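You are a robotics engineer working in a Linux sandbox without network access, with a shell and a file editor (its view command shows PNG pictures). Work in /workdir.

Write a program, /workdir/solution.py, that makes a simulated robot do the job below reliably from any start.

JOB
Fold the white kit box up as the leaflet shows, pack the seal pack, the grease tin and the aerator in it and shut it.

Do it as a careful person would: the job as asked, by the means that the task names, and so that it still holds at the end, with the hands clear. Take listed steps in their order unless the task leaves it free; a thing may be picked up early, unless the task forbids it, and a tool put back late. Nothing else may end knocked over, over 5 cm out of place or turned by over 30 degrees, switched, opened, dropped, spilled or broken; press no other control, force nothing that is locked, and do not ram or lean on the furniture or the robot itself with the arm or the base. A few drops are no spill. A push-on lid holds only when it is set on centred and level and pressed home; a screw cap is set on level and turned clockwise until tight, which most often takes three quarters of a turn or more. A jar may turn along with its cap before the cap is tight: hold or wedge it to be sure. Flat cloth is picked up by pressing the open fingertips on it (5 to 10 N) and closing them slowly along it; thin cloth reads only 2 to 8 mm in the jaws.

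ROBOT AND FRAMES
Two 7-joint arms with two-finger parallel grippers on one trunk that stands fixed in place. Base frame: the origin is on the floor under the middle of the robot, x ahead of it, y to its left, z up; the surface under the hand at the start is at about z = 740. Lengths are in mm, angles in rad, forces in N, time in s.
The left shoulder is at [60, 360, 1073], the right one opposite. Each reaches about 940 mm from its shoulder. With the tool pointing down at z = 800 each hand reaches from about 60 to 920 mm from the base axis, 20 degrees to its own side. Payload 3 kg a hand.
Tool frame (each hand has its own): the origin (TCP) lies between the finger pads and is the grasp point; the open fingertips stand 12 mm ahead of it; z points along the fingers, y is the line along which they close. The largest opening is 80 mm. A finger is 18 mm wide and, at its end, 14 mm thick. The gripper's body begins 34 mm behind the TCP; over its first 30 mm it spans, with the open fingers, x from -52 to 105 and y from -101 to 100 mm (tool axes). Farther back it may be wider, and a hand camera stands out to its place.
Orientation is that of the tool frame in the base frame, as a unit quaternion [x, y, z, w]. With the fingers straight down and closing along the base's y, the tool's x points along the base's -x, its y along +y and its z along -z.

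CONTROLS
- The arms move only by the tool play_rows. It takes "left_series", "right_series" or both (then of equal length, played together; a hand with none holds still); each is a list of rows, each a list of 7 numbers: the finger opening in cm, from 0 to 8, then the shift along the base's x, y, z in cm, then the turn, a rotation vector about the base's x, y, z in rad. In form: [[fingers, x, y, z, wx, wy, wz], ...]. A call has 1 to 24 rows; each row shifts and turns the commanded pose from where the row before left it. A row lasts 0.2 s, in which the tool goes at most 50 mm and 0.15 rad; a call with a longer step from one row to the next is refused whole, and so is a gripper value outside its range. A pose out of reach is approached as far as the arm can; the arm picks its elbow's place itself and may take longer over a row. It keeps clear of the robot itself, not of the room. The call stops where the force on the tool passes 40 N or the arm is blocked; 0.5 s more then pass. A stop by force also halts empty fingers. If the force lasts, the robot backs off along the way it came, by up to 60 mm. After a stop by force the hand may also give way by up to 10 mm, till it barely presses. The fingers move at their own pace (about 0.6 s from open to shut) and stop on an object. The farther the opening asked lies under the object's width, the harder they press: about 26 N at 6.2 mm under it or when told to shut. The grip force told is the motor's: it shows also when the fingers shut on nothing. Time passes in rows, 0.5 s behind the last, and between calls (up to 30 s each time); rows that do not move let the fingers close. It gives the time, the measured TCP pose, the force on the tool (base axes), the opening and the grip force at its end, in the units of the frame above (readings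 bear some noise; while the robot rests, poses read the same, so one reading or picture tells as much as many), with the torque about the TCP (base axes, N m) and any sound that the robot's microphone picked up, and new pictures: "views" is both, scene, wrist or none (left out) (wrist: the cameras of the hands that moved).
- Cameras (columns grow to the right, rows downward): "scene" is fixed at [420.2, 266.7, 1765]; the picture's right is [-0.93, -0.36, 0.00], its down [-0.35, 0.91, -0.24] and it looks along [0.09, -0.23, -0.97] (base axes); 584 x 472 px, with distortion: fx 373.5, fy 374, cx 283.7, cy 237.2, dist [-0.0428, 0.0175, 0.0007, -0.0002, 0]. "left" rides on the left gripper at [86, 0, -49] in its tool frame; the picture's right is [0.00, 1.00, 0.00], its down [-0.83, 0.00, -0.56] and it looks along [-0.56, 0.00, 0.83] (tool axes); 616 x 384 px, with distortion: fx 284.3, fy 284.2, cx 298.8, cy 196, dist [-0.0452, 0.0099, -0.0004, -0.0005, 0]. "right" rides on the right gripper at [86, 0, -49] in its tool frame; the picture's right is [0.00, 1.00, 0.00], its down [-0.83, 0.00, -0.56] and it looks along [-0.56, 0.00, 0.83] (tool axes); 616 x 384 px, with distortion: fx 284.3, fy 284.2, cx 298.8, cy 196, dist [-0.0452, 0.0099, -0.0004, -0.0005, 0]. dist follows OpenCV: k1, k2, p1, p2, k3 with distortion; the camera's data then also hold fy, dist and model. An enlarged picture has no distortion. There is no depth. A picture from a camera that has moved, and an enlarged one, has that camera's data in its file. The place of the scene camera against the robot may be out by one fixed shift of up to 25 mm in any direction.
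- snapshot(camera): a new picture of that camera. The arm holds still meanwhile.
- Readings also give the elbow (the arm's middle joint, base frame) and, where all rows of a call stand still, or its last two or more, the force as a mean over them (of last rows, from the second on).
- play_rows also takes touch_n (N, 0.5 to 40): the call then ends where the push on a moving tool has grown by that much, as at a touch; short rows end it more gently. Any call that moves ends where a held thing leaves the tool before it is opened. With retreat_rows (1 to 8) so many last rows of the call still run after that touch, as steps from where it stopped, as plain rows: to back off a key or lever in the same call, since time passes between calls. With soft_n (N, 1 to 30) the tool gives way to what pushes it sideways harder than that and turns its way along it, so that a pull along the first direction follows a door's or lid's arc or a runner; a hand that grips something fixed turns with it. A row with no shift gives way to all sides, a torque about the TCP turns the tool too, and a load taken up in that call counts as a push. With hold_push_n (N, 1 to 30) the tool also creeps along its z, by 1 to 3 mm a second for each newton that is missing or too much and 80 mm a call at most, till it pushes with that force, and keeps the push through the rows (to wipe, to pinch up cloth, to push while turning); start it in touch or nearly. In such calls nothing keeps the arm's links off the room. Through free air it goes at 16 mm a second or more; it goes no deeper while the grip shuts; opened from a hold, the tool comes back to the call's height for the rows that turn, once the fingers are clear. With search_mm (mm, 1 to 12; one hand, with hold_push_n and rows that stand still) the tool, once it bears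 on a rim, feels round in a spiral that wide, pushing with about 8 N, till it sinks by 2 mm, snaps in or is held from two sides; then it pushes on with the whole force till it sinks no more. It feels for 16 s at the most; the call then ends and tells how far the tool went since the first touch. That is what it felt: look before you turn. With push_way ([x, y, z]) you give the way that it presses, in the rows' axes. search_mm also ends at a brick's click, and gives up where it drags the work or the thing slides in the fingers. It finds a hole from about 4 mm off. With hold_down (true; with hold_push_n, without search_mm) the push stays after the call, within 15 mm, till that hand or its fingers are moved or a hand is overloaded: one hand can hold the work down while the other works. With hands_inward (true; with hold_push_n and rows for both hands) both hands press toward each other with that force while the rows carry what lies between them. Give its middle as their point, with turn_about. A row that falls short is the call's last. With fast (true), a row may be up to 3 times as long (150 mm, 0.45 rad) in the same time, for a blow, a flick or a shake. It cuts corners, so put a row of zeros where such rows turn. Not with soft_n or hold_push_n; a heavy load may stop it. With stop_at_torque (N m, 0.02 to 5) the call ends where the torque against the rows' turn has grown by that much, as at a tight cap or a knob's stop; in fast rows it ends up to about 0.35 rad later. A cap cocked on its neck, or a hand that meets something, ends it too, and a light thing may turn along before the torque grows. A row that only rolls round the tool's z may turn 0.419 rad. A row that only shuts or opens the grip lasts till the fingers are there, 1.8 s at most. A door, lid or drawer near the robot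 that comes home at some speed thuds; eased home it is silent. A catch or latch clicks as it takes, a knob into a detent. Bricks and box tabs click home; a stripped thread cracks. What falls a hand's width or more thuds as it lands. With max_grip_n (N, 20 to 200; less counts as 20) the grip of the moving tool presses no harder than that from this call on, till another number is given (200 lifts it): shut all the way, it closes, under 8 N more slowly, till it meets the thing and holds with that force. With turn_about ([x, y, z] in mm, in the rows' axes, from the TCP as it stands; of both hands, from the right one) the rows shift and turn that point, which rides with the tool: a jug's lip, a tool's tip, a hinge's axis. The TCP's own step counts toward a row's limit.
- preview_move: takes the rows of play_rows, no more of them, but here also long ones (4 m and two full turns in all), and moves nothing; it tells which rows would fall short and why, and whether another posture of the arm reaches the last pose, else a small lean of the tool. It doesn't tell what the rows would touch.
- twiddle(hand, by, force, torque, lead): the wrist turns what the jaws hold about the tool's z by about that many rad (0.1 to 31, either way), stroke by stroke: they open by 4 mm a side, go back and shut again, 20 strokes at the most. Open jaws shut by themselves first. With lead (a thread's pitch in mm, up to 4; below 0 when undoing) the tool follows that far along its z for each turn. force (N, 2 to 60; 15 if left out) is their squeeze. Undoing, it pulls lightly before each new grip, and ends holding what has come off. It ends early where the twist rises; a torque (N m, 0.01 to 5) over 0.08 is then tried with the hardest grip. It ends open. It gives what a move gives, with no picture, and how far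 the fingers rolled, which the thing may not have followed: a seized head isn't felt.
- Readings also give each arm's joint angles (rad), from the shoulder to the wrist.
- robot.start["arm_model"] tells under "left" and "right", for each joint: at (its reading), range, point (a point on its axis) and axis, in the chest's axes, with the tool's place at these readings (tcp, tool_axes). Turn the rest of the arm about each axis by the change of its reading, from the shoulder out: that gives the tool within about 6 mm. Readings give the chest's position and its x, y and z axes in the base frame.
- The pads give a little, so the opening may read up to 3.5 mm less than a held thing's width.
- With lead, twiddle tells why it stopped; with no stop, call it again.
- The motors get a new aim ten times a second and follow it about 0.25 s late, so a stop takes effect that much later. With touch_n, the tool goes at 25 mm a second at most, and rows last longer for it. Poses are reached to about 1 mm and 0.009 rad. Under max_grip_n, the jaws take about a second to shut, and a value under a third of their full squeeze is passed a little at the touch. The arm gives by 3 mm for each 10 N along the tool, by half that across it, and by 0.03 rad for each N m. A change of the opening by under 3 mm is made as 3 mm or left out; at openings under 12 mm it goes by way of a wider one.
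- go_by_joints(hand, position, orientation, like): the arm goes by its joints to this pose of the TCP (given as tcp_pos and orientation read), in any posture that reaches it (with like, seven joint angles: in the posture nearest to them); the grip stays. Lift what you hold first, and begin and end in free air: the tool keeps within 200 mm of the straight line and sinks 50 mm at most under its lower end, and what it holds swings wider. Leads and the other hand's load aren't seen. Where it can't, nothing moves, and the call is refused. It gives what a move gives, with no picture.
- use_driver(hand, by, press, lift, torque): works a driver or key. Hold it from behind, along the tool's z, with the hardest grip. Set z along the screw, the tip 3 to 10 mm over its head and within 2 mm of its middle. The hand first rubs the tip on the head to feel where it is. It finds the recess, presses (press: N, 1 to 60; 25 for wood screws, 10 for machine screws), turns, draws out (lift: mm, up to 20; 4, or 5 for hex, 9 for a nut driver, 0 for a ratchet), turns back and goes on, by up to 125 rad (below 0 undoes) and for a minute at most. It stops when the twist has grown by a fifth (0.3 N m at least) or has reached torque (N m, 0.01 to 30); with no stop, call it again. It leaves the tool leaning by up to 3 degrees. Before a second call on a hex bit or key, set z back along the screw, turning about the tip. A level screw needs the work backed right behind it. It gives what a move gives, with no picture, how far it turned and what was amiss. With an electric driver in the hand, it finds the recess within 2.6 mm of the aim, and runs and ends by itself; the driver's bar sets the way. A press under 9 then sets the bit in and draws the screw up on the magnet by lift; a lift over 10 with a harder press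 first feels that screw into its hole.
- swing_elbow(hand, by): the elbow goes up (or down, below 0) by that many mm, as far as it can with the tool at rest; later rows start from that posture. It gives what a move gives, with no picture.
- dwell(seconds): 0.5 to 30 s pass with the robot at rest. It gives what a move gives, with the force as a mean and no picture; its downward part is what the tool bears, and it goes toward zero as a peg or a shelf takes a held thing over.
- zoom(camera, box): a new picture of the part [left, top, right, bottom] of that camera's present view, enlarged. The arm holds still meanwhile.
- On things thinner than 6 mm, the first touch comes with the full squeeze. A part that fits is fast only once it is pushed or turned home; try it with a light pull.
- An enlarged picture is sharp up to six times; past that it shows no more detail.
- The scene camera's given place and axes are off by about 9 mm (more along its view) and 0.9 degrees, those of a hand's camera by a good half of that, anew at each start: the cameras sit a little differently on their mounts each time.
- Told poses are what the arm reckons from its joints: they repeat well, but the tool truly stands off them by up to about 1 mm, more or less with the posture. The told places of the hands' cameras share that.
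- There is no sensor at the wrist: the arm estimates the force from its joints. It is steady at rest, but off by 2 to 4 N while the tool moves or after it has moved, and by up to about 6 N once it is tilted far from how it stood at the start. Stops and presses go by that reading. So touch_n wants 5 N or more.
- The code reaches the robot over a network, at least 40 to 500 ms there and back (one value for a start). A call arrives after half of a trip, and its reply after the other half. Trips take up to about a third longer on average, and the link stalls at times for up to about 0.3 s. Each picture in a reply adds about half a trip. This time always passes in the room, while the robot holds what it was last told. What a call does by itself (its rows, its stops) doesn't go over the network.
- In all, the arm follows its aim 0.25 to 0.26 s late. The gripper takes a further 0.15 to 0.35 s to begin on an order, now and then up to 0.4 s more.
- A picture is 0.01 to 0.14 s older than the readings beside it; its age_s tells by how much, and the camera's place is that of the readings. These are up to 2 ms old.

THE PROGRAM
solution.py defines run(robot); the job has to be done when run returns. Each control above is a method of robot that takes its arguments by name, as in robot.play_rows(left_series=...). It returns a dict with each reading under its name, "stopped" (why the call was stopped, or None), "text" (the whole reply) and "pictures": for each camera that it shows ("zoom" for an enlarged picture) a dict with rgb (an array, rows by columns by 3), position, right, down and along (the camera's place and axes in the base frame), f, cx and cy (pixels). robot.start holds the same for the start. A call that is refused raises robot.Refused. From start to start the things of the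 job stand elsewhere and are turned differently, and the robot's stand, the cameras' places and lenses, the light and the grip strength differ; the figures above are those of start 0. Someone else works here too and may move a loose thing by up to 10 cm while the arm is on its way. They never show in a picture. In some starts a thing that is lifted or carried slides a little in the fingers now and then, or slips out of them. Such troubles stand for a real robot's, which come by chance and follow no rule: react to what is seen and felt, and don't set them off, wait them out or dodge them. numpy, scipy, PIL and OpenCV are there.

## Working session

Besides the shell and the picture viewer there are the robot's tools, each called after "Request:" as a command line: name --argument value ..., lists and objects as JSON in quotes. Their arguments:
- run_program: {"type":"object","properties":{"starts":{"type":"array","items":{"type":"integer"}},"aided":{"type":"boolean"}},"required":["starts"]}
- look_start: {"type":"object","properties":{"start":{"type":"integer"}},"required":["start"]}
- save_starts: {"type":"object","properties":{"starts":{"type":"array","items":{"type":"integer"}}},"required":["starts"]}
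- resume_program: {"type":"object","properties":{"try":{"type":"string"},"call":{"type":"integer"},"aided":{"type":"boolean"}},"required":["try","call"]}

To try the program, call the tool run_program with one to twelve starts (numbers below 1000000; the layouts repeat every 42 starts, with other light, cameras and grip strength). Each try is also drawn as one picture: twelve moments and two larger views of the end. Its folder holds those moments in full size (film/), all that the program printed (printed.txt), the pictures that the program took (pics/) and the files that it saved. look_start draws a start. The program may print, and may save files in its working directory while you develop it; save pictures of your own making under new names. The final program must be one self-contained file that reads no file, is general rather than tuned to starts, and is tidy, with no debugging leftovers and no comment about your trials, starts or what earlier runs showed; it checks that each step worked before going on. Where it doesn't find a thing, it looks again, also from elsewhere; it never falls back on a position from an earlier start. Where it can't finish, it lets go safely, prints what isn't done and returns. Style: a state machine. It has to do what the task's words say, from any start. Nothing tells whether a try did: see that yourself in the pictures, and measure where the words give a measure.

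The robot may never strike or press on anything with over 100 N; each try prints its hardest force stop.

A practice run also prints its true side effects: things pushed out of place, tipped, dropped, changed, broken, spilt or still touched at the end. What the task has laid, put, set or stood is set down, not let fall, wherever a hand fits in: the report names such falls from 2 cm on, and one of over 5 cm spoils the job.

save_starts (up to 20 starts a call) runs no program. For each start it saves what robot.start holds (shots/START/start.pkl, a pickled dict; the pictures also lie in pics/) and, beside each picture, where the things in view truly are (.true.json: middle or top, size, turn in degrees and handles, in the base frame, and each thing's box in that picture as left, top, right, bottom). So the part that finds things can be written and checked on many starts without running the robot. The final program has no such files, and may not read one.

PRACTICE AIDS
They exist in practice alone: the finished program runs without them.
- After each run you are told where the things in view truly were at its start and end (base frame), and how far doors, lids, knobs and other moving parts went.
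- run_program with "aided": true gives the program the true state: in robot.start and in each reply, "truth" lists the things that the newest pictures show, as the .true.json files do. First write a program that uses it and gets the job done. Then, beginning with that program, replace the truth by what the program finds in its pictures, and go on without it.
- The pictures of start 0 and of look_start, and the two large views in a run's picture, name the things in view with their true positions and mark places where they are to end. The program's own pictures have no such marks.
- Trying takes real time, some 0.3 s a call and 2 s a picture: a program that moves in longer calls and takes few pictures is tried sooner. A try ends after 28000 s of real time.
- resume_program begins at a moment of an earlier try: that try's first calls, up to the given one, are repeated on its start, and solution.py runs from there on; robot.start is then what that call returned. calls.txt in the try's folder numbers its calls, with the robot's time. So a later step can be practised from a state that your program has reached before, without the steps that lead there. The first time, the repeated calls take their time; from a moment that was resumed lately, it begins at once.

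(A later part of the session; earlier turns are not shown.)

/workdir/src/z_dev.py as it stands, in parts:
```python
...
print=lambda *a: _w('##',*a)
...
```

Request:
run_program --starts '[77,80,84,85,86,87]' --aided true

```text
start 77: the program ran to its end; ended at 878 s after 478 calls; force stops 3, the hardest at 40 N; side effects: none; picture: runs/097_start77/film.png
truly, at the start (base frame, mm): white kit box middle [513.0, 67.0, 741.0], turned -152.0 degrees; seal pack middle [571.0, 311.0, 750.0], turned 146.0 degrees; white kit box inside top [514.0, 65.0, 743.0], turned -152.0 degrees; grease tin middle [525.0, 423.0, 750.0], turned -28.0 degrees; aerator middle [454.0, -257.0, 749.0], turned 136.0 degrees; white kit box right back ear middle [467.0, -93.0, 741.0], turned to 0.0 degrees (shut 90.0, open 0.0); white kit box back wall middle [570.0, -40.0, 741.0], turned to -0.0 degrees (shut 90.0, open 0.0); white kit box right side middle [411.0, 13.0, 741.0], turned to 0.0 degrees (shut 90.0, open 0.0); white kit box right lid wing middle [531.0, -194.0, 741.0], turned to 0.0 degrees (shut 90.0, open 0.0); white kit box lid middle [623.0, -142.0, 741.0], turned to 0.0 degrees (shut 90.0, open 0.0); white kit box left back ear middle [672.0, 14.0, 741.0], turned to 0.0 degrees (shut 90.0, open 0.0); white kit box left front ear middle [558.0, 229.0, 741.0], turned to -0.0 degrees (shut 90.0, open 0.0); white kit box right front ear middle [354.0, 121.0, 741.0], turned to -0.0 degrees (shut 90.0, open 0.0); white kit box left side middle [616.0, 121.0, 741.0], turned to 0.0 degrees (shut 90.0, open 0.0); white kit box front wall middle [457.0, 174.0, 741.0], turned to -0.0 degrees (shut 90.0, open 0.0); white kit box inner wall middle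 [432.0, 222.0, 741.0], turned to 0.0 degrees (shut 90.0, open 0.0)
truly, at the end (base frame, mm): white kit box inside top [547.0, 92.0, 743.0], turned -177.0 degrees; white kit box wall top middle [542.0, 187.0, 790.0], turned to 85.9 degrees (shut 90.0, open 0.0); white kit box front wall middle [542.0, 190.0, 766.0], turned to 89.4 degrees (shut 90.0, open 0.0); white kit box inner wall middle [542.0, 183.0, 766.0], turned to 93.3 degrees (shut 90.0, open 0.0); white kit box lid flap middle [542.0, 179.0, 767.0], turned to 87.3 degrees (shut 90.0, open 0.0); white kit box lid middle [547.0, 87.0, 788.0], turned to 92.5 degrees (shut 90.0, open 0.0); white kit box left lid wing middle [635.0, 95.0, 769.0], turned to 87.7 degrees (shut 90.0, open 0.0); white kit box left side middle [639.0, 99.0, 766.0], turned to 89.3 degrees (shut 90.0, open 0.0); white kit box back wall middle [553.0, -4.0, 766.0], turned to 88.3 degrees (shut 90.0, open 0.0); white kit box right lid wing middle [460.0, 85.0, 769.0], turned to 87.8 degrees (shut 90.0, open 0.0); white kit box right side middle [456.0, 88.0, 766.0], turned to 89.8 degrees (shut 90.0, open 0.0); leaflet middle [899.0, 6.0, 873.0], turned -87.0 degrees
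truly, parts that move: white kit box right back ear turns from 90 (shut) to 0 (open) degrees: 0 at the start, -20.9 to 134.8 on the way, 89.5 at the end; white kit box back wall turns from 90 (shut) to 0 (open) degrees: -0 at the start, -2.9 to 90 on the way, 88.3 at the end; white kit box right side turns from 90 (shut) to 0 (open) degrees: 0 at the start, 0 to 145.1 on the way, 89.8 at the end; white kit box right lid wing turns from 90 (shut) to 0 (open) degrees: 0 at the start, -0.1 to 104.5 on the way, 87.8 at the end; white kit box lid turns from 90 (shut) to 0 (open) degrees: 0 at the start, -1.7 to 92.5 on the way, 92.5 at the end; white kit box left back ear turns from 90 (shut) to 0 (open) degrees: 0 at the start, -11 to 135.4 on the way, 89.7 at the end; white kit box left front ear turns from 90 (shut) to 0 (open) degrees: -0 at the start, -10.7 to 134.9 on the way, 89.6 at the end; white kit box right front ear turns from 90 (shut) to 0 (open) degrees: -0 at the start, -20.5 to 134.9 on the way, 89.6 at the end

start 80: the program ran to its end; ended at 795 s after 420 calls; force stops 0; side effects: none; picture: runs/097_start80/film.png
truly, at the start (base frame, mm): white kit box middle [544.0, -67.0, 741.0], turned 177.0 degrees; seal pack middle [475.0, 228.0, 750.0], turned 103.0 degrees; white kit box inside top [544.0, -68.0, 743.0], turned 177.0 degrees; grease tin middle [623.0, 166.0, 750.0], turned -14.0 degrees; aerator middle [526.0, -536.0, 749.0], turned 97.0 degrees; white kit box lid middle [531.0, -303.0, 741.0], turned to 0.0 degrees (shut 90.0, open 0.0); white kit box right lid wing middle [425.0, -300.0, 741.0], turned to 0.0 degrees (shut 90.0, open 0.0); white kit box back wall middle [537.0, -187.0, 741.0], turned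 to -0.0 degrees (shut 90.0, open 0.0); white kit box right back ear middle [422.0, -180.0, 741.0], turned to 0.0 degrees (shut 90.0, open 0.0); white kit box inner wall middle [554.0, 108.0, 741.0], turned to 0.0 degrees (shut 90.0, open 0.0); white kit box lid flap middle [525.0, -413.0, 741.0], turned to 0.0 degrees (shut 90.0, open 0.0); white kit box wall top middle [553.0, 81.0, 741.0], turned to -0.0 degrees (shut 90.0, open 0.0); white kit box front wall middle [551.0, 54.0, 741.0], turned to -0.0 degrees (shut 90.0, open 0.0); white kit box right front ear middle [436.0, 62.0, 741.0], turned to -0.0 degrees (shut 90.0, open 0.0); white kit box left lid wing middle [636.0, -312.0, 741.0], turned to 0.0 degrees (shut 90.0, open 0.0); white kit box left back ear middle [653.0, -193.0, 741.0], turned to 0.0 degrees (shut 90.0, open 0.0)
truly, at the end (base frame, mm): white kit box middle [520.0, 102.0, 741.0], turned -178.0 degrees; white kit box inside top [520.0, 100.0, 743.0], turned -178.0 degrees; white kit box wall top middle [517.0, 196.0, 790.0], turned to 86.2 degrees (shut 90.0, open 0.0); white kit box front wall middle [517.0, 199.0, 766.0], turned to 89.4 degrees (shut 90.0, open 0.0); white kit box lid flap middle [517.0, 188.0, 768.0], turned to 88.1 degrees (shut 90.0, open 0.0); white kit box inner wall middle [517.0, 192.0, 766.0], turned to 93.0 degrees (shut 90.0, open 0.0); white kit box lid middle [521.0, 96.0, 788.0], turned to 91.9 degrees (shut 90.0, open 0.0); white kit box left lid wing middle [608.0, 103.0, 770.0], turned to 87.7 degrees (shut 90.0, open 0.0); white kit box left side middle [612.0, 106.0, 766.0], turned to 89.2 degrees (shut 90.0, open 0.0); white kit box back wall middle [524.0, 5.0, 766.0], turned to 88.7 degrees (shut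 90.0, open 0.0); white kit box right lid wing middle [433.0, 96.0, 770.0], turned to 87.8 degrees (shut 90.0, open 0.0); white kit box right side middle [429.0, 99.0, 766.0], turned to 89.9 degrees (shut 90.0, open 0.0); leaflet middle [837.0, 13.0, 873.0], turned -100.0 degrees
truly, parts that move: white kit box lid turns from 90 (shut) to 0 (open) degrees: 0 at the start, -1.6 to 91.9 on the way, 91.9 at the end; white kit box right lid wing turns from 90 (shut) to 0 (open) degrees: 0 at the start, 0 to 104.2 on the way, 87.8 at the end; white kit box back wall turns from 90 (shut) to 0 (open) degrees: -0 at the start, -3.3 to 90.5 on the way, 88.7 at the end; white kit box right back ear turns from 90 (shut) to 0 (open) degrees: 0 at the start, -20.7 to 135.5 on the way, 89.5 at the end; white kit box inner wall turns from 90 (shut) to 0 (open) degrees: 0 at the start, 0 to 109.4 on the way, 93 at the end; white kit box lid flap turns from 90 (shut) to 0 (open) degrees: 0 at the start, -15.5 to 107.8 on the way, 88.1 at the end; white kit box wall top turns from 90 (shut) to 0 (open) degrees: -0 at the start, -0 to 97.2 on the way, 86.2 at the end; white kit box front wall turns from 90 (shut) to 0 (open) degrees: -0 at the start, -0 to 91.2 on the way, 89.4 at the end

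start 84: the program ran to its end; ended at 703 s after 372 calls; force stops 0; side effects: none; picture: runs/097_start84/film.png
truly, at the start (base frame, mm): white kit box middle [692.0, -15.0, 741.0], turned 173.0 degrees; seal pack middle [565.0, 465.0, 750.0], turned 175.0 degrees; white kit box inside top [692.0, -17.0, 743.0], turned 173.0 degrees; grease tin middle [727.0, 253.0, 750.0], turned 86.0 degrees; aerator middle [536.0, -171.0, 749.0], turned -81.0 degrees; white kit box right back ear middle [562.0, -120.0, 741.0], turned to 0.0 degrees (shut 90.0, open 0.0); white kit box right lid wing middle [557.0, -239.0, 741.0], turned to 0.0 degrees (shut 90.0, open 0.0); white kit box right side middle [578.0, -1.0, 741.0], turned to 0.0 degrees (shut 90.0, open 0.0); white kit box back wall middle [677.0, -135.0, 741.0], turned to -0.0 degrees (shut 90.0, open 0.0); white kit box right front ear middle [593.0, 121.0, 741.0], turned to -0.0 degrees (shut 90.0, open 0.0); white kit box inner wall middle [715.0, 158.0, 741.0], turned to 0.0 degrees (shut 90.0, open 0.0); white kit box lid middle [662.0, -250.0, 741.0], turned to 0.0 degrees (shut 90.0, open 0.0); white kit box wall top middle [711.0, 132.0, 741.0], turned to -0.0 degrees (shut 90.0, open 0.0); white kit box front wall middle [708.0, 104.0, 741.0], turned to -0.0 degrees (shut 90.0, open 0.0); white kit box left back ear middle [791.0, -149.0, 741.0], turned to 0.0 degrees (shut 90.0, open 0.0); white kit box lid flap middle [648.0, -360.0, 741.0], turned to 0.0 degrees (shut 90.0, open 0.0)
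truly, at the end (base frame, mm): white kit box inside top [603.0, 90.0, 743.0], turned -180.0 degrees; white kit box wall top middle [602.0, 186.0, 790.0], turned to 86.3 degrees (shut 90.0, open 0.0); white kit box lid flap middle [602.0, 178.0, 769.0], turned to 88.9 degrees (shut 90.0, open 0.0); white kit box front wall middle [602.0, 189.0, 766.0], turned to 89.4 degrees (shut 90.0, open 0.0); white kit box inner wall middle [602.0, 182.0, 766.0], turned to 92.8 degrees (shut 90.0, open 0.0); white kit box lid middle [603.0, 86.0, 789.0], turned to 91.1 degrees (shut 90.0, open 0.0); white kit box left lid wing middle [690.0, 90.0, 770.0], turned to 87.6 degrees (shut 90.0, open 0.0); white kit box left side middle [694.0, 93.0, 766.0], turned to 89.2 degrees (shut 90.0, open 0.0); white kit box back wall middle [603.0, -5.0, 766.0], turned to 89.1 degrees (shut 90.0, open 0.0); white kit box right lid wing middle [515.0, 89.0, 770.0], turned to 87.8 degrees (shut 90.0, open 0.0); white kit box right side middle [511.0, 92.0, 766.0], turned to 89.9 degrees (shut 90.0, open 0.0)
truly, parts that move: white kit box right back ear turns from 90 (shut) to 0 (open) degrees: 0 at the start, -6.8 to 135.3 on the way, 89.5 at the end; white kit box right lid wing turns from 90 (shut) to 0 (open) degrees: 0 at the start, 0 to 105 on the way, 87.8 at the end; white kit box right side turns from 90 (shut) to 0 (open) degrees: 0 at the start, 0 to 139.1 on the way, 89.9 at the end; white kit box back wall turns from 90 (shut) to 0 (open) degrees: -0 at the start, -2.9 to 90.5 on the way, 89.1 at the end; white kit box right front ear turns from 90 (shut) to 0 (open) degrees: -0 at the start, -6.8 to 134.6 on the way, 89.6 at the end; white kit box inner wall turns from 90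 (shut) to 0 (open) degrees: 0 at the start, 0 to 108.3 on the way, 92.8 at the end; white kit box lid turns from 90 (shut) to 0 (open) degrees: 0 at the start, -1.6 to 91.1 on the way, 91.1 at the end; white kit box wall top turns from 90 (shut) to 0 (open) degrees: -0 at the start, -0 to 97.7 on the way, 86.3 at the end

start 85: the program ran to its end; ended at 886 s after 393 calls; force stops 0; side effects: none; picture: runs/097_start85/film.png
truly, at the start (base frame, mm): white kit box middle [628.0, -46.0, 741.0], turned 161.0 degrees; seal pack middle [649.0, 268.0, 750.0], turned 162.0 degrees; white kit box inside top [627.0, -48.0, 743.0], turned 161.0 degrees; grease tin middle [483.0, 308.0, 750.0], turned -130.0 degrees; aerator middle [782.0, -411.0, 749.0], turned -110.0 degrees; white kit box left lid wing middle [651.0, -307.0, 741.0], turned to 0.0 degrees (shut 90.0, open 0.0); white kit box left back ear middle [698.0, -197.0, 741.0], turned to 0.0 degrees (shut 90.0, open 0.0); white kit box lid middle [552.0, -270.0, 741.0], turned to 0.0 degrees (shut 90.0, open 0.0); white kit box right front ear middle [557.0, 107.0, 741.0], turned to -0.0 degrees (shut 90.0, open 0.0); white kit box back wall middle [589.0, -160.0, 741.0], turned to -0.0 degrees (shut 90.0, open 0.0); white kit box lid flap middle [516.0, -375.0, 741.0], turned to 0.0 degrees (shut 90.0, open 0.0); white kit box inner wall middle [684.0, 120.0, 741.0], turned to 0.0 degrees (shut 90.0, open 0.0); white kit box wall top middle [675.0, 94.0, 741.0], turned to -0.0 degrees (shut 90.0, open 0.0); white kit box front wall middle [666.0, 68.0, 741.0], turned to -0.0 degrees (shut 90.0, open 0.0); white kit box left side middle [737.0, -83.0, 741.0], turned to 0.0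 degrees (shut 90.0, open 0.0); white kit box right back ear middle [480.0, -123.0, 741.0], turned to 0.0 degrees (shut 90.0, open 0.0)
truly, at the end (base frame, mm): white kit box inside top [565.0, 91.0, 743.0], turned 180.0 degrees; white kit box wall top middle [565.0, 186.0, 790.0], turned to 83.1 degrees (shut 90.0, open 0.0); white kit box lid flap middle [565.0, 179.0, 768.0], turned to 88.2 degrees (shut 90.0, open 0.0); white kit box front wall middle [565.0, 190.0, 766.0], turned to 89.4 degrees (shut 90.0, open 0.0); white kit box inner wall middle [565.0, 183.0, 767.0], turned to 96.0 degrees (shut 90.0, open 0.0); white kit box lid middle [565.0, 87.0, 789.0], turned to 91.7 degrees (shut 90.0, open 0.0); white kit box left lid wing middle [653.0, 90.0, 770.0], turned to 87.7 degrees (shut 90.0, open 0.0); white kit box left side middle [657.0, 93.0, 766.0], turned to 89.2 degrees (shut 90.0, open 0.0); white kit box back wall middle [565.0, -4.0, 766.0], turned to 88.8 degrees (shut 90.0, open 0.0); white kit box right lid wing middle [477.0, 90.0, 770.0], turned to 87.8 degrees (shut 90.0, open 0.0); white kit box right side middle [474.0, 93.0, 766.0], turned to 89.9 degrees (shut 90.0, open 0.0)
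truly, parts that move: white kit box left lid wing turns from 90 (shut) to 0 (open) degrees: 0 at the start, 0 to 103.3 on the way, 87.7 at the end; white kit box left back ear turns from 90 (shut) to 0 (open) degrees: 0 at the start, -10.4 to 134.3 on the way, 89.5 at the end; white kit box lid turns from 90 (shut) to 0 (open) degrees: 0 at the start, -1.6 to 91.7 on the way, 91.7 at the end; white kit box right front ear turns from 90 (shut) to 0 (open) degrees: -0 at the start, -21 to 135 on the way, 89.6 at the end; white kit box back wall turns from 90 (shut) to 0 (open) degrees: -0 at the start, -2.8 to 90.5 on the way, 88.8 at the end; white kit box lid flap turns from 90 (shut) to 0 (open) degrees: 0 at the start, -15.5 to 107.9 on the way, 88.2 at the end; white kit box inner wall turns from 90 (shut) to 0 (open) degrees: 0 at the start, 0 to 110 on the way, 96 at the end; white kit box wall top turns from 90 (shut) to 0 (open) degrees: -0 at the start, -0 to 97.6 on the way, 83.1 at the end

start 86: the program ran to its end; ended at 783 s after 392 calls; force stops 0; side effects: none; picture: runs/097_start86/film.png
truly, at the start (base frame, mm): white kit box middle [688.0, -111.0, 741.0], turned -172.0 degrees; seal pack middle [556.0, 269.0, 750.0], turned -109.0 degrees; white kit box inside top [688.0, -113.0, 743.0], turned -172.0 degrees; grease tin middle [642.0, 286.0, 750.0], turned -149.0 degrees; aerator middle [558.0, -420.0, 749.0], turned -3.0 degrees; white kit box right back ear middle [590.0, -246.0, 741.0], turned to 0.0 degrees (shut 90.0, open 0.0); white kit box inner wall middle [665.0, 62.0, 741.0], turned to 0.0 degrees (shut 90.0, open 0.0); white kit box right side middle [573.0, -127.0, 741.0], turned to 0.0 degrees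 (shut 90.0, open 0.0); white kit box wall top middle [668.0, 35.0, 741.0], turned to -0.0 degrees (shut 90.0, open 0.0); white kit box right lid wing middle [615.0, -363.0, 741.0], turned to 0.0 degrees (shut 90.0, open 0.0); white kit box right front ear middle [557.0, -6.0, 741.0], turned to -0.0 degrees (shut 90.0, open 0.0); white kit box front wall middle [672.0, 8.0, 741.0], turned to -0.0 degrees (shut 90.0, open 0.0); white kit box back wall middle [704.0, -231.0, 741.0], turned to -0.0 degrees (shut 90.0, open 0.0); white kit box lid middle [720.0, -346.0, 741.0], turned to 0.0 degrees (shut 90.0, open 0.0); white kit box left front ear middle [786.0, 25.0, 741.0], turned to -0.0 degrees (shut 90.0, open 0.0)
truly, at the end (base frame, mm): white kit box inside top [564.0, 89.0, 743.0], turned -179.0 degrees; white kit box wall top middle [562.0, 184.0, 790.0], turned to 85.4 degrees (shut 90.0, open 0.0); white kit box front wall middle [562.0, 188.0, 766.0], turned to 89.4 degrees (shut 90.0, open 0.0); white kit box inner wall middle [562.0, 180.0, 766.0], turned to 93.7 degrees (shut 90.0, open 0.0); white kit box lid flap middle [562.0, 176.0, 767.0], turned to 88.0 degrees (shut 90.0, open 0.0); white kit box lid middle [564.0, 85.0, 788.0], turned to 92.0 degrees (shut 90.0, open 0.0); white kit box left lid wing middle [652.0, 90.0, 769.0], turned to 87.7 degrees (shut 90.0, open 0.0); white kit box left side middle [656.0, 93.0, 766.0], turned to 89.3 degrees (shut 90.0, open 0.0); white kit box back wall middle [567.0, -6.0, 766.0], turned to 88.9 degrees (shut 90.0, open 0.0); white kit box right lid wing middle [477.0, 85.0, 769.0], turned to 87.8 degrees (shut 90.0, open 0.0); white kit box right side middle [473.0, 88.0, 766.0], turned to 89.9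 degrees (shut 90.0, open 0.0)
truly, parts that move: white kit box right back ear turns from 90 (shut) to 0 (open) degrees: 0 at the start, -17.3 to 135.2 on the way, 89.5 at the end; white kit box inner wall turns from 90 (shut) to 0 (open) degrees: 0 at the start, 0 to 110.1 on the way, 93.7 at the end; white kit box right side turns from 90 (shut) to 0 (open) degrees: 0 at the start, 0 to 143.7 on the way, 89.9 at the end; white kit box wall top turns from 90 (shut) to 0 (open) degrees: -0 at the start, -0 to 97.3 on the way, 85.4 at the end; white kit box right lid wing turns from 90 (shut) to 0 (open) degrees: 0 at the start, -0.2 to 103.1 on the way, 87.8 at the end; white kit box right front ear turns from 90 (shut) to 0 (open) degrees: -0 at the start, -16.9 to 135 on the way, 89.6 at the end; white kit box front wall turns from 90 (shut) to 0 (open) degrees: -0 at the start, -0 to 91.2 on the way, 89.4 at the end; white kit box back wall turns from 90 (shut) to 0 (open) degrees: -0 at the start, -2.9 to 90.5 on the way, 88.9 at the end

start 87: the program ran to its end; ended at 894 s after 418 calls; force stops 0; side effects: none; picture: runs/097_start87/film.png
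truly, at the start (base frame, mm): white kit box middle [600.0, 180.0, 741.0], turned 150.0 degrees; seal pack middle [777.0, 541.0, 750.0], turned 45.0 degrees; white kit box inside top [599.0, 179.0, 743.0], turned 150.0 degrees; grease tin middle [661.0, 403.0, 750.0], turned -61.0 degrees; aerator middle [564.0, -254.0, 749.0], turned 22.0 degrees; white kit box lid middle [481.0, -24.0, 741.0], turned to 0.0 degrees (shut 90.0, open 0.0); white kit box back wall middle [539.0, 76.0, 741.0], turned to -0.0 degrees (shut 90.0, open 0.0); white kit box right lid wing middle [388.0, 26.0, 741.0], turned to 0.0 degrees (shut 90.0, open 0.0); white kit box left lid wing middle [571.0, -80.0, 741.0], turned to 0.0 degrees (shut 90.0, open 0.0); white kit box lid flap middle [426.0, -120.0, 741.0], turned to 0.0 degrees (shut 90.0, open 0.0); white kit box right back ear middle [440.0, 134.0, 741.0], turned to 0.0 degrees (shut 90.0, open 0.0); white kit box right side middle [500.0, 238.0, 741.0], turned to 0.0 degrees (shut 90.0, open 0.0); white kit box left back ear middle [639.0, 18.0, 741.0], turned to 0.0 degrees (shut 90.0, open 0.0); white kit box right front ear middle [561.0, 344.0, 741.0], turned to -0.0 degrees (shut 90.0, open 0.0); white kit box left side middle [700.0, 122.0, 741.0], turned to 0.0 degrees (shut 90.0, open 0.0); white kit box front wall middle [660.0, 285.0, 741.0], turned to -0.0 degrees (shut 90.0, open 0.0)
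truly, at the end (base frame, mm): white kit box inside top [596.0, 85.0, 743.0], turned 178.0 degrees; white kit box wall top middle [599.0, 180.0, 790.0], turned to 84.9 degrees (shut 90.0, open 0.0); white kit box front wall middle [600.0, 184.0, 766.0], turned to 89.4 degrees (shut 90.0, open 0.0); white kit box lid flap middle [599.0, 173.0, 768.0], turned to 88.9 degrees (shut 90.0, open 0.0); white kit box inner wall middle [599.0, 177.0, 766.0], turned to 94.2 degrees (shut 90.0, open 0.0); white kit box lid middle [596.0, 82.0, 788.0], turned to 91.2 degrees (shut 90.0, open 0.0); white kit box left lid wing middle [684.0, 81.0, 770.0], turned to 87.7 degrees (shut 90.0, open 0.0); white kit box left side middle [688.0, 84.0, 766.0], turned to 89.2 degrees (shut 90.0, open 0.0); white kit box back wall middle [593.0, -10.0, 766.0], turned to 89.5 degrees (shut 90.0, open 0.0); white kit box right lid wing middle [508.0, 88.0, 770.0], turned to 87.8 degrees (shut 90.0, open 0.0); white kit box right side middle [505.0, 90.0, 766.0], turned to 89.9 degrees (shut 90.0, open 0.0); leaflet middle [998.0, 123.0, 873.0], turned -98.0 degrees
truly, parts that move: white kit box lid turns from 90 (shut) to 0 (open) degrees: 0 at the start, -1.6 to 91.2 on the way, 91.2 at the end; white kit box back wall turns from 90 (shut) to 0 (open) degrees: -0 at the start, -2.8 to 90.5 on the way, 89.5 at the end; white kit box right lid wing turns from 90 (shut) to 0 (open) degrees: 0 at the start, 0 to 105.8 on the way, 87.8 at the end; white kit box left lid wing turns from 90 (shut) to 0 (open) degrees: 0 at the start, 0 to 103.2 on the way, 87.7 at the end; white kit box lid flap turns from 90 (shut) to 0 (open) degrees: 0 at the start, -15.4 to 106.6 on the way, 88.9 at the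 end; white kit box right back ear turns from 90 (shut) to 0 (open) degrees: 0 at the start, -3.8 to 134.8 on the way, 89.6 at the end; white kit box right side turns from 90 (shut) to 0 (open) degrees: 0 at the start, 0 to 137 on the way, 89.9 at the end; white kit box left back ear turns from 90 (shut) to 0 (open) degrees: 0 at the start, -12.7 to 134.7 on the way, 89.7 at the end
```

```bash
cd /workdir; for d in runs/097_*; do echo $d; cat $d/printed.txt; done; python3 lg.py 097 -n 77 -g 'STOP|##|LOCATE' -w 260 -m 60
```

```text
runs/097_start77
runs/097_start80
runs/097_start84
runs/097_start85
runs/097_start86
runs/097_start87
== 097_start77 OK sides*6
37 carry<set_aside:1417 F[1 0 0]g46.6 A[-2 0 1] tin@526,440,750/-28/0 STOP row 5 (left hand): the force on the tool changed by as much as was asked
51 carry<set_aside:1417 F[1 -1 1] A[0 0 0]g23.3 aerator@461,-349,750/136/0 STOP row 5 (right hand): the force on the tool changed by as much as was asked
= LOCATE x=513.2 y=67.0 yaw=207.8 sup 386 0.91 err [-0.2 -0.1] 0.2
66 bring_home<take_stock:964 F[0 -1 2]g0.0 A[-1 0 1]g0.0 box@516,70,742/-156/0 STOP row 4 (left hand): F 40 N
= LOCATE x=515.9 y=70.1 yaw=204.4 sup 384 0.91 err [0. 0.1] -0.4
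= LOCATE x=540.9 y=88.6 yaw=185.2 sup 399 0.93 err [-0.1 1.6] -0.2
93 bring_home<take_stock:964 F[0 -1 2]g0.0 A[-3 0 0]g0.0 box@550,84,741/-178/0 STOP row 4 (left hand): F 40 N
= LOCATE x=549.6 y=85.8 yaw=181.9 sup 421 0.94 err [0.4 1.8] 0.1
= LOCATE x=552.7 y=85.0 yaw=180.7 sup 414 0.93 err [0.3 2.] 0.3
= LOCATE x=552.7 y=84.6 yaw=180.8 side+=-0.1 side-=-0.3 sup 441 0.96 err [0.3 1.7] 0.2
= LOCATE x=549.5 y=85.3 yaw=181.4 side+=5.3 side-=-0.6 sup 397 0.92 err [0.5 2.3] -0.4
= LOCATE x=547.7 y=83.9 yaw=181.8 side+=83.1 side-=-0.3 sup 387 0.93 err [0.3 0.9] 0.2
180 break_crease<sides:1025 F[2 -1 1] A[-1 -1 0] STOP row 2 (left hand): F 40 N
## sides: row 2 (left hand): F 40 N
= LOCATE x=548.8 y=83.4 yaw=181.7 side+=83.0 side-=0.3 sup 352 0.90 err [0.2 0.4] 0.3
= LOCATE x=549.4 y=82.1 yaw=180.6 side+=83.2 side-=17.2 sup 390 0.93 err [-0.4 0.1] -0.6
= LOCATE x=547.2 y=81.7 yaw=180.5 side+=83.0 side-=85.1 sup 320 0.80 err [-0.2 0.7] -0.5
= LOCATE x=547.2 y=81.3 yaw=180.4 side+=83.1 side-=85.4 sup 285 0.78 err [-0.2 0.3] -0.4
= LOCATE x=546.0 y=81.6 yaw=180.5 side+=83.3 side-=85.6 sup 308 0.78 err [0. 0.6] -0.5
305 pinch<lock_inner_wall:1184 F[-1 0 1]g29.4 A[-1 -1 -1]g2.7 box@547,82,742/-179/0 iw=58 STOP row 2 (left hand): the held thing left the tool
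308 pinch<lock_inner_wall:1184 F[-1 0 1]g26.5 A[-2 -1 -1]g2.7 iw=63 STOP row 1 (left hand): the held thing left the tool
= LOCATE x=546.8 y=83.2 yaw=180.6 side+=90.0 side-=90.0 sup 293 0.73 err [-0.8 0.2] 0.4
= LOCATE x=546.8 y=83.2 yaw=180.6 side+=90.0 side-=90.0 back=43.9 lid=17.0 sup 117 0.41 err [1.2 0.2] -0.6
= LOCATE x=546.8 y=83.2 yaw=180.6 side+=90.0 side-=90.0 back=43.6 lid=16.6 wing+=61.0 sup 84 0.43 err [0.2 0.2] -0.6
= LOCATE x=546.8 y=83.2 yaw=180.6 side+=90.0 side-=90.0 back=43.3 lid=15.8 wing+=60.3 wing-=60.0 sup 91 0.46 err [0.2 1.2] -0.6
= LOCATE x=546.6 y=86.2 yaw=180.3 side+=90.0 side-=90.0 back=39.4 lid=19.7 wing+=61.6 wing-=58.6 flap=100.0 sup 286 0.70 err [-0.6 3.2] -0.3
= LOCATE x=546.6 y=86.1 yaw=180.3 side+=90.0 side-=90.0 back=40.1 lid=18.3 wing+=61.2 wing-=58.7 flap=100.0 sup 272 0.65 err [-0.6 3.1] -0.3
420 carry<pack:1417 F[0 -1 0]g46.8 A[-1 -1 0] tin@582,122,753/-42/0 STOP row 5 (left hand): the force on the tool changed by as much as was asked
= LOCATE x=546.9 y=85.7 yaw=180.1 side+=90.0 side-=90.0 back=39.4 lid=19.7 wing+=61.7 wing-=59.1 flap=98.7 sup 302 0.71 err [-0.9 2.7] -0.1
438 carry<pack:1417 F[0 -1 0] A[-1 2 1]g23.3 aerator@506,129,752/151/0 STOP row 5 (right hand): the force on the tool changed by as much as was asked
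= LOCATE x=547.0 y=85.8 yaw=180.2 side+=90.0 side-=90.0 back=39.0 lid=20.4 wing+=61.9 wing-=59.0 flap=78.2 sup 295 0.70 err [-1. 2.8] -0.2
= LOCATE x=547.0 y=85.9 yaw=180.2 side+=90.0 side-=90.0 back=39.5 lid=19.6 wing+=61.6 wing-=59.0 flap=100.0 sup 296 0.69 err [-1.1 2.9] -0.2
= LOCATE x=546.9 y=89.8 yaw=183.5 side+=90.0 side-=90.0 back=88.8 lid=71.1 wing+=100.0 wing-=88.0 flap=45.7 sup 289 0.62 err [-0. 1.8] -0.5
= LOCATE x=544.3 y=94.9 yaw=183.6 side+=90.0 side-=90.0 back=87.5 lid=87.7 wing+=68.6 wing-=91.1 flap=100.0 sup 249 0.49 err [2.6 2.1] -0.6
## The box is folded, packed and shut.
```

```bash
cd /workdir; grep -nE '^(6[3-7]|9[0-4]|17[6-9]|18[0-2]) ' runs/097_start77/log.txt | cut -c1-420; sed -n 1020,1027p runs/097_start77/solution.py; grep -E '^ *(66|93|180)\b' runs/097_start77/calls.txt | cut -c1-600; cat src/z_dev.py | head -60
```

```text
60:63 press_with<press_blank:774 F[-0 -2 13]g0.0 A[-3 -0 7]g0.0   
61:64 press_with<press_blank:774 F[0 -2 13]g0.0 A[-4 2 11]g0.0   
62:65 press_with<press_blank:774 F[0 -2 12]g0.0 A[-3 0 12]g0.0   
63:66 bring_home<take_stock:964 F[-0 -1 2]g0.0 A[-1 0 1]g0.0  box@516,70,742/-156/0 STOP stopped in row 4 (left hand): the force on the tool passed its limit at 40 N (the readings are from after the stop); the commanded pose is now the mea 
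64:67 lift<take_stock:748 F[-0 -1 1]g0.0 A[-2 -2 2]g0.0   
83:90 press_with<press_blank:774 F[-1 -2 12]g0.0 A[-3 2 7]g0.0   
84:91 press_with<press_blank:774 F[-1 -2 12]g0.0 A[-3 0 11]g0.0   
85:92 press_with<press_blank:774 F[-1 -2 13]g0.0 A[-2 2 13]g0.0   
86:93 bring_home<take_stock:964 F[-0 -1 2]g0.0 A[-3 -0 0]g0.0  box@550,84,741/-178/0 STOP stopped in row 4 (left hand): the force on the tool passed its limit at 40 N (the readings are from after the stop); the commanded pose is now the mea 
87:94 lift<take_stock:748 F[-0 -1 -0]g0.0 A[-2 -1 -0]g0.0   
163:176 press_with<sides:774 F[-1 -1 -0]g80.0 A[3 -1 28]g79.8   
164:177 break_crease<sides:1019 F[1 -2 1]g80.0 A[3 -2 28]g79.8   
165:178 break_crease<sides:1022 F[-0 -4 8]g80.0 A[3 -1 28]g79.8   
166:179 break_crease<sides:1025 F[-8 -3 14]g80.0 A[4 -1 27]g79.8   
167:180 break_crease<sides:1025 F[2 -1 1]g80.0 A[-1 -1 0]g80.0  STOP stopped in row 2 (left hand): the force on the tool passed its limit at 40 N (the readings are from after the stop); the commanded pose is now the mea 
169:181 let_go:1580 F[2 -0 1]g80.0 A[-1 -1 0]g80.0   
170:182 draw_back<let_go:1251 F[2 -1 0]g80.0 A[-1 -2 -2]g80.0   
        arms.settle(hand)
        idle, drag = self.felt(hand), self.felt(self.aft)[0]
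        arms.go(hand, at(SIDE_HEIGHT + 5, -2.5), step=4)
        floor, radius = now()[1], SIDE_HEIGHT - 3
        for _ in range(4):
            arms.go(hand, at(radius, -3.5), step=1.5)
            missing = push - (self.felt(hand) - idle)[0] * side
            if missing < 2:
66 92.8 s play_rows
93 123.9 s play_rows
180 250.2 s play_rows

# ======================= development wrappers
import inspect as _ins, time as _time
np.set_printoptions(precision=1,suppress=True,linewidth=200)
_log=open('log.txt','w'); _q=open('q.txt','w'); _T={}; _J=[]
def _w(*a): _log.write(' '.join(str(x) for x in a)+'\n'); _log.flush()
print=lambda *a: _w('##',*a)
_SHORT={'back wall':'bw','lid':'lid','right back ear':'rbe','right lid wing':'rw','left back ear':'lbe','left lid wing':'lw','lid flap':'flap','right side':'rs','left side':'ls','right front ear':'rfe','left front ear':'lfe','inner wall':'iw','front wall':'fw','wall top':'wt'}
_call=Arms.call; _last={}
def _call2(s,control,**k):
    try: r=_call(s,control,**k)
    except Trouble as e: _w('REFUSED',e); raise
    s.n=getattr(s,'n',0)+1
    fs=[f for f in _ins.stack(0)[1:] if 'self' in f.frame.f_locals and isinstance(f.frame.f_locals['self'],Job) and f.function[0]!='_']
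    tag='<'.join(f.function for f in fs[:2])+(f':{fs[0].lineno}' if fs else '')
    for t in r.get('truth') or []: _T[t['name']]=t
    ch=''
    for n,t in _T.items():
        if 'now' in t and n[14:] in _SHORT:
            if abs(t['now']-_last.get(n,0))>=1.5: ch+=f" {_SHORT[n[14:]]}={t['now']:.0f}"; _last[n]=t['now']
        elif n in ITEMS or n=='white kit box':
            v=vec(*t['centre'],t['tilt']/3)
            if n not in _last or np.abs(v-_last[n]).max()>2.5: ch+=f" {n.split()[-1]}@{v[0]:.0f},{v[1]:.0f},{v[2]:.0f}/{t['yaw']:.0f}/{t['tilt']}"; _last[n]=v
    j=_J[0]; B=j.box.axes if j.box else np.eye(3); hs=(j.fore,j.aft) if j.box else ('left','right')
    o=' '.join('%s[%.0f %.0f %.0f]g%.1f'%(c,*(s.force(h)@B),s.gap(h)) for c,h in zip('FA',hs))
    x=''.join(' !'+l[:260] for l in r['text'].split('\n') if 'out of reach' in l or l.startswith('heard'))
    if control=='play_rows': _q.write(repr((s.n,tag,[list(map(float,s.readings[h+'_joint angles'])) for h in SIDE_OF],'meet' in r['text']))+'\n'); _q.flush()
    if control!='snapshot' or ch: _w(s.n,tag,o,ch,('STOP '+r['stopped'][:150]) if r.get('stopped') else '',x)
    return r
Arms.call=_call2
_init=Job.__init__
def _init2(s,robot): _J[:]=[s]; _init(s,robot)
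Job.__init__=_init2
def _err(box):
    t=_T.get('white kit box')
    if not t: return ''
    return 'err '+str(box.to_box(vec(*t['centre']))[:2])+' %.1f'%((t['yaw']-box['yaw']+180)%360-180)
def _short(box): return ' '.join(f"{k if isinstance(k,str) else k[0]+''.join('-+'[i>0] for i in k[1:])}={v:.1f}" for k,v in box.values.items() if k[0]!='ear' and not (k in('front','top','inner') and v in(0,90)))
_loc=Job.locate
def _loc2(s,*a,**k):
    v=_loc(s,*a,**k); _w('= LOCATE',_short(s.box),'sup %d %.2f'%support(v,s.box),_err(s.box)); return v
Job.locate=_loc2
_ct=Job.choose_target
def _ct2(s):
    t=_ct(s); _w('= SURVEY',_short(s.box),_err(s.box),'edge',s.plan.edge,'depth',s.plan.depth(t['y']-260,t['y']+260),'target',t['x'],{h[0]:m*vec(1,1,1,57,57,57) for h,m in s.arms.mounts.items()},[(i.place,i.heading and round(i.heading)) for i in s.items.values()]); return t
Job.choose_target=_ct2
_si=Job.sight
def _si2(s,name,hand):
    m=_si(s,name,hand); t=_T.get(name); i=s.items[name]
    _w('= SIGHT',name,m and round(m,1),i.place,*(['err',i.place-t['centre'][:2],i.heading and round((i.heading-t['yaw']+90)%180-90,1)] if t else [])); return m
Job.sight=_si2
import pickle as _pk, zlib as _z
_saved={}
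def _save(s):
    _saved[getattr(s.arms,'n',0)]=dict(box=s.box and s.box.values,mounts={h:m.copy() for h,m in s.arms.mounts.items()},items={n:tuple(i) for n,i in s.items.items()},
      rest={k:_pk.loads(_pk.dumps(v)) for k,v in s.__dict__.items() if k not in('arms','box','plan','target','items') and not callable(v)},target=s.target and s.target.values,
      aim={h:tuple(p) for h,p in s.arms.aim.items()},plan=s.plan and (s.plan.edge,_z.compress(_pk.dumps(s.plan.top))))
    _pk.dump(_saved,open('states.pkl','wb'))
def _wrap(name):
    f=getattr(Job,name)
```

```bash
cd /workdir; grep -E '^\((65|66|78|79|92|93|178|179|180),' runs/097_start77/q.txt | cut -c1-260; grep -E '^\((5[0-9]|6[0-9]),' runs/097_start86/q.txt | grep -E 'bring_home' | cut -c1-260; python3 - <<'E'
import glob,re
for f in sorted(glob.glob('runs/0[89]*/log.txt')):
    for l in open(f):
        if 'passed its limit' in l: print(f[5:16], l[:130].strip())
E
```

```text
(65, 'press_with<press_blank:774', [[0.239, 0.525, 0.223, 2.346, -0.4, 0.302, -0.264], [0.264, 0.695, 0.094, 1.969, -0.134, 0.48, -1.606]], False)
(66, 'bring_home<take_stock:964', [[0.197, 0.538, 0.251, 2.323, -0.415, 0.319, -0.361], [0.284, 0.672, 0.073, 2.012, -0.117, 0.454, -1.517]], False)
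(78, 'press_with<press_blank:774', [[0.178, 0.536, 0.264, 2.334, -0.456, 0.314, -0.298], [0.265, 0.675, 0.091, 2.005, -0.131, 0.463, -1.545]], False)
(79, 'bring_home<take_stock:964', [[-0.005, 0.637, 0.372, 2.159, -0.536, 0.435, -0.824], [0.389, 0.565, 0.01, 2.236, -0.012, 0.332, -1.119]], False)
(92, 'press_with<press_blank:774', [[0.017, 0.597, 0.351, 2.238, -0.553, 0.382, -0.651], [0.115, 0.602, 0.239, 2.185, -0.368, 0.387, -1.007]], False)
(93, 'bring_home<take_stock:964', [[-0.01, 0.632, 0.38, 2.175, -0.555, 0.428, -0.756], [0.127, 0.588, 0.223, 2.211, -0.344, 0.368, -0.932]], False)
(178, 'break_crease<sides:1022', [[0.253, 0.618, 0.4, 2.386, -0.152, -0.04, -0.817], [-0.103, 0.712, 0.552, 2.201, 0.291, 0.192, -1.576]], False)
(179, 'break_crease<sides:1025', [[0.234, 0.627, 0.412, 2.368, -0.155, -0.016, -0.826], [-0.103, 0.712, 0.552, 2.201, 0.291, 0.192, -1.576]], False)
(180, 'break_crease<sides:1025', [[0.23, 0.627, 0.414, 2.365, -0.155, -0.01, -0.827], [-0.103, 0.709, 0.553, 2.203, 0.29, 0.194, -1.573]], False)
(52, 'bring_home<take_stock:964', [[0.236, 0.78, 0.279, 1.836, -0.365, 0.571, -0.757], [0.072, 0.654, 0.12, 2.054, -0.171, 0.436, -1.302]], False)
(53, 'bring_home<take_stock:964', [[0.068, 0.585, 0.278, 2.239, -0.422, 0.361, -0.883], [0.307, 0.565, 0.103, 2.243, -0.182, 0.335, -0.993]], False)
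084_start50 143 break_crease<sides:1001 F[-1 -0 1]g79.4 A[-0 1 2]g79.8  STOP stopped in row 3 (left hand): the force on the tool passed its li
084_start50 ## sides: stopped in row 3 (left hand): the force on the tool passed its limit at 40 N (the readings are from after the stop); the
084_start50 444 bring_lid_over<tuck_wings:1434 F[-1 1 0]g36.1 A[1 -1 -2]g80.2  flap=85 lid=95 STOP stopped in row 5 (left hand): the force on
084_start50 ## tuck_wings: stopped in row 5 (left hand): the force on the tool passed its limit at 42 N (the readings are from after the stop)
091_start77 59 bring_home<take_stock:949 F[-0 -1 0]g79.6 A[-2 -0 4]g79.8  STOP stopped in row 2 (left hand): the force on the tool passed its
091_start77 ## place: stopped in row 2 (left hand): the force on the tool passed its limit at 40 N (the readings are from after the stop); the
091_start77 76 bring_home<take_stock:949 F[1 -3 5]g79.6 A[0 0 1]g79.8  STOP stopped in row 2 (left hand): the force on the tool passed its lim
091_start77 ## place: stopped in row 2 (left hand): the force on the tool passed its limit at 40 N (the readings are from after the stop); the
091_start77 92 bring_home<take_stock:949 F[1 -0 1]g79.6 A[-2 -1 2]g80.0  STOP stopped in row 3 (left hand): the force on the tool passed its l
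091_start77 ## place: stopped in row 3 (left hand): the force on the tool passed its limit at 40 N (the readings are from after the stop); the
091_start77 108 bring_home<take_stock:949 F[-2 -2 4]g79.4 A[-0 0 2]g79.8  box@515,72,741/-156/0 STOP stopped in row 5 (left hand): the force o
091_start77 ## place: stopped in row 5 (left hand): the force on the tool passed its limit at 51 N (the readings are from after the stop); the
093_start77 97  F[-1 -0 0]g79.6 A[-1 -1 0]g79.8  STOP stopped in row 5 (left hand): the force on the tool passed its limit at 40 N (the readin
093_start77 ## exp: stopped in row 5 (left hand): the force on the tool passed its limit at 40 N (the readings are from after the stop); the c
094_start77 80 bring_home<take_stock:956 F[-1 -1 1]g79.6 A[-2 -0 0]g80.0  STOP stopped in row 4 (left hand): the force on the tool passed its
094_start77 ## place: stopped in row 4 (left hand): the force on the tool passed its limit at 40 N (the readings are from after the stop); the
094_start77 100 bring_home<take_stock:956 F[-0 -0 -1]g79.6 A[-2 -0 1]g79.8  box@531,88,742/-171/0 STOP stopped in row 4 (left hand): the force
094_start77 ## place: stopped in row 4 (left hand): the force on the tool passed its limit at 40 N (the readings are from after the stop); the
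094_start77 120 bring_home<take_stock:956 F[-1 -1 2]g79.6 A[-0 -0 2]g80.0  box@536,86,742/-174/0 STOP stopped in row 7 (left hand): the force
094_start77 ## place: stopped in row 7 (left hand): the force on the tool passed its limit at 40 N (the readings are from after the stop); the
094_start77 154 bring_home<take_stock:956 F[-2 -2 4]g79.6 A[-2 -1 0]g80.0  STOP stopped in row 4 (left hand): the force on the tool passed its
094_start77 ## place: stopped in row 4 (left hand): the force on the tool passed its limit at 40 N (the readings are from after the stop); the
097_start77 66 bring_home<take_stock:964 F[-0 -1 2]g0.0 A[-1 0 1]g0.0  box@516,70,742/-156/0 STOP stopped in row 4 (left hand): the force on t
097_start77 93 bring_home<take_stock:964 F[-0 -1 2]g0.0 A[-3 -0 0]g0.0  box@550,84,741/-178/0 STOP stopped in row 4 (left hand): the force on
097_start77 180 break_crease<sides:1025 F[2 -1 1]g80.0 A[-1 -1 0]g80.0  STOP stopped in row 2 (left hand): the force on the tool passed its li
097_start77 ## sides: stopped in row 2 (left hand): the force on the tool passed its limit at 40 N (the readings are from after the stop); the
```

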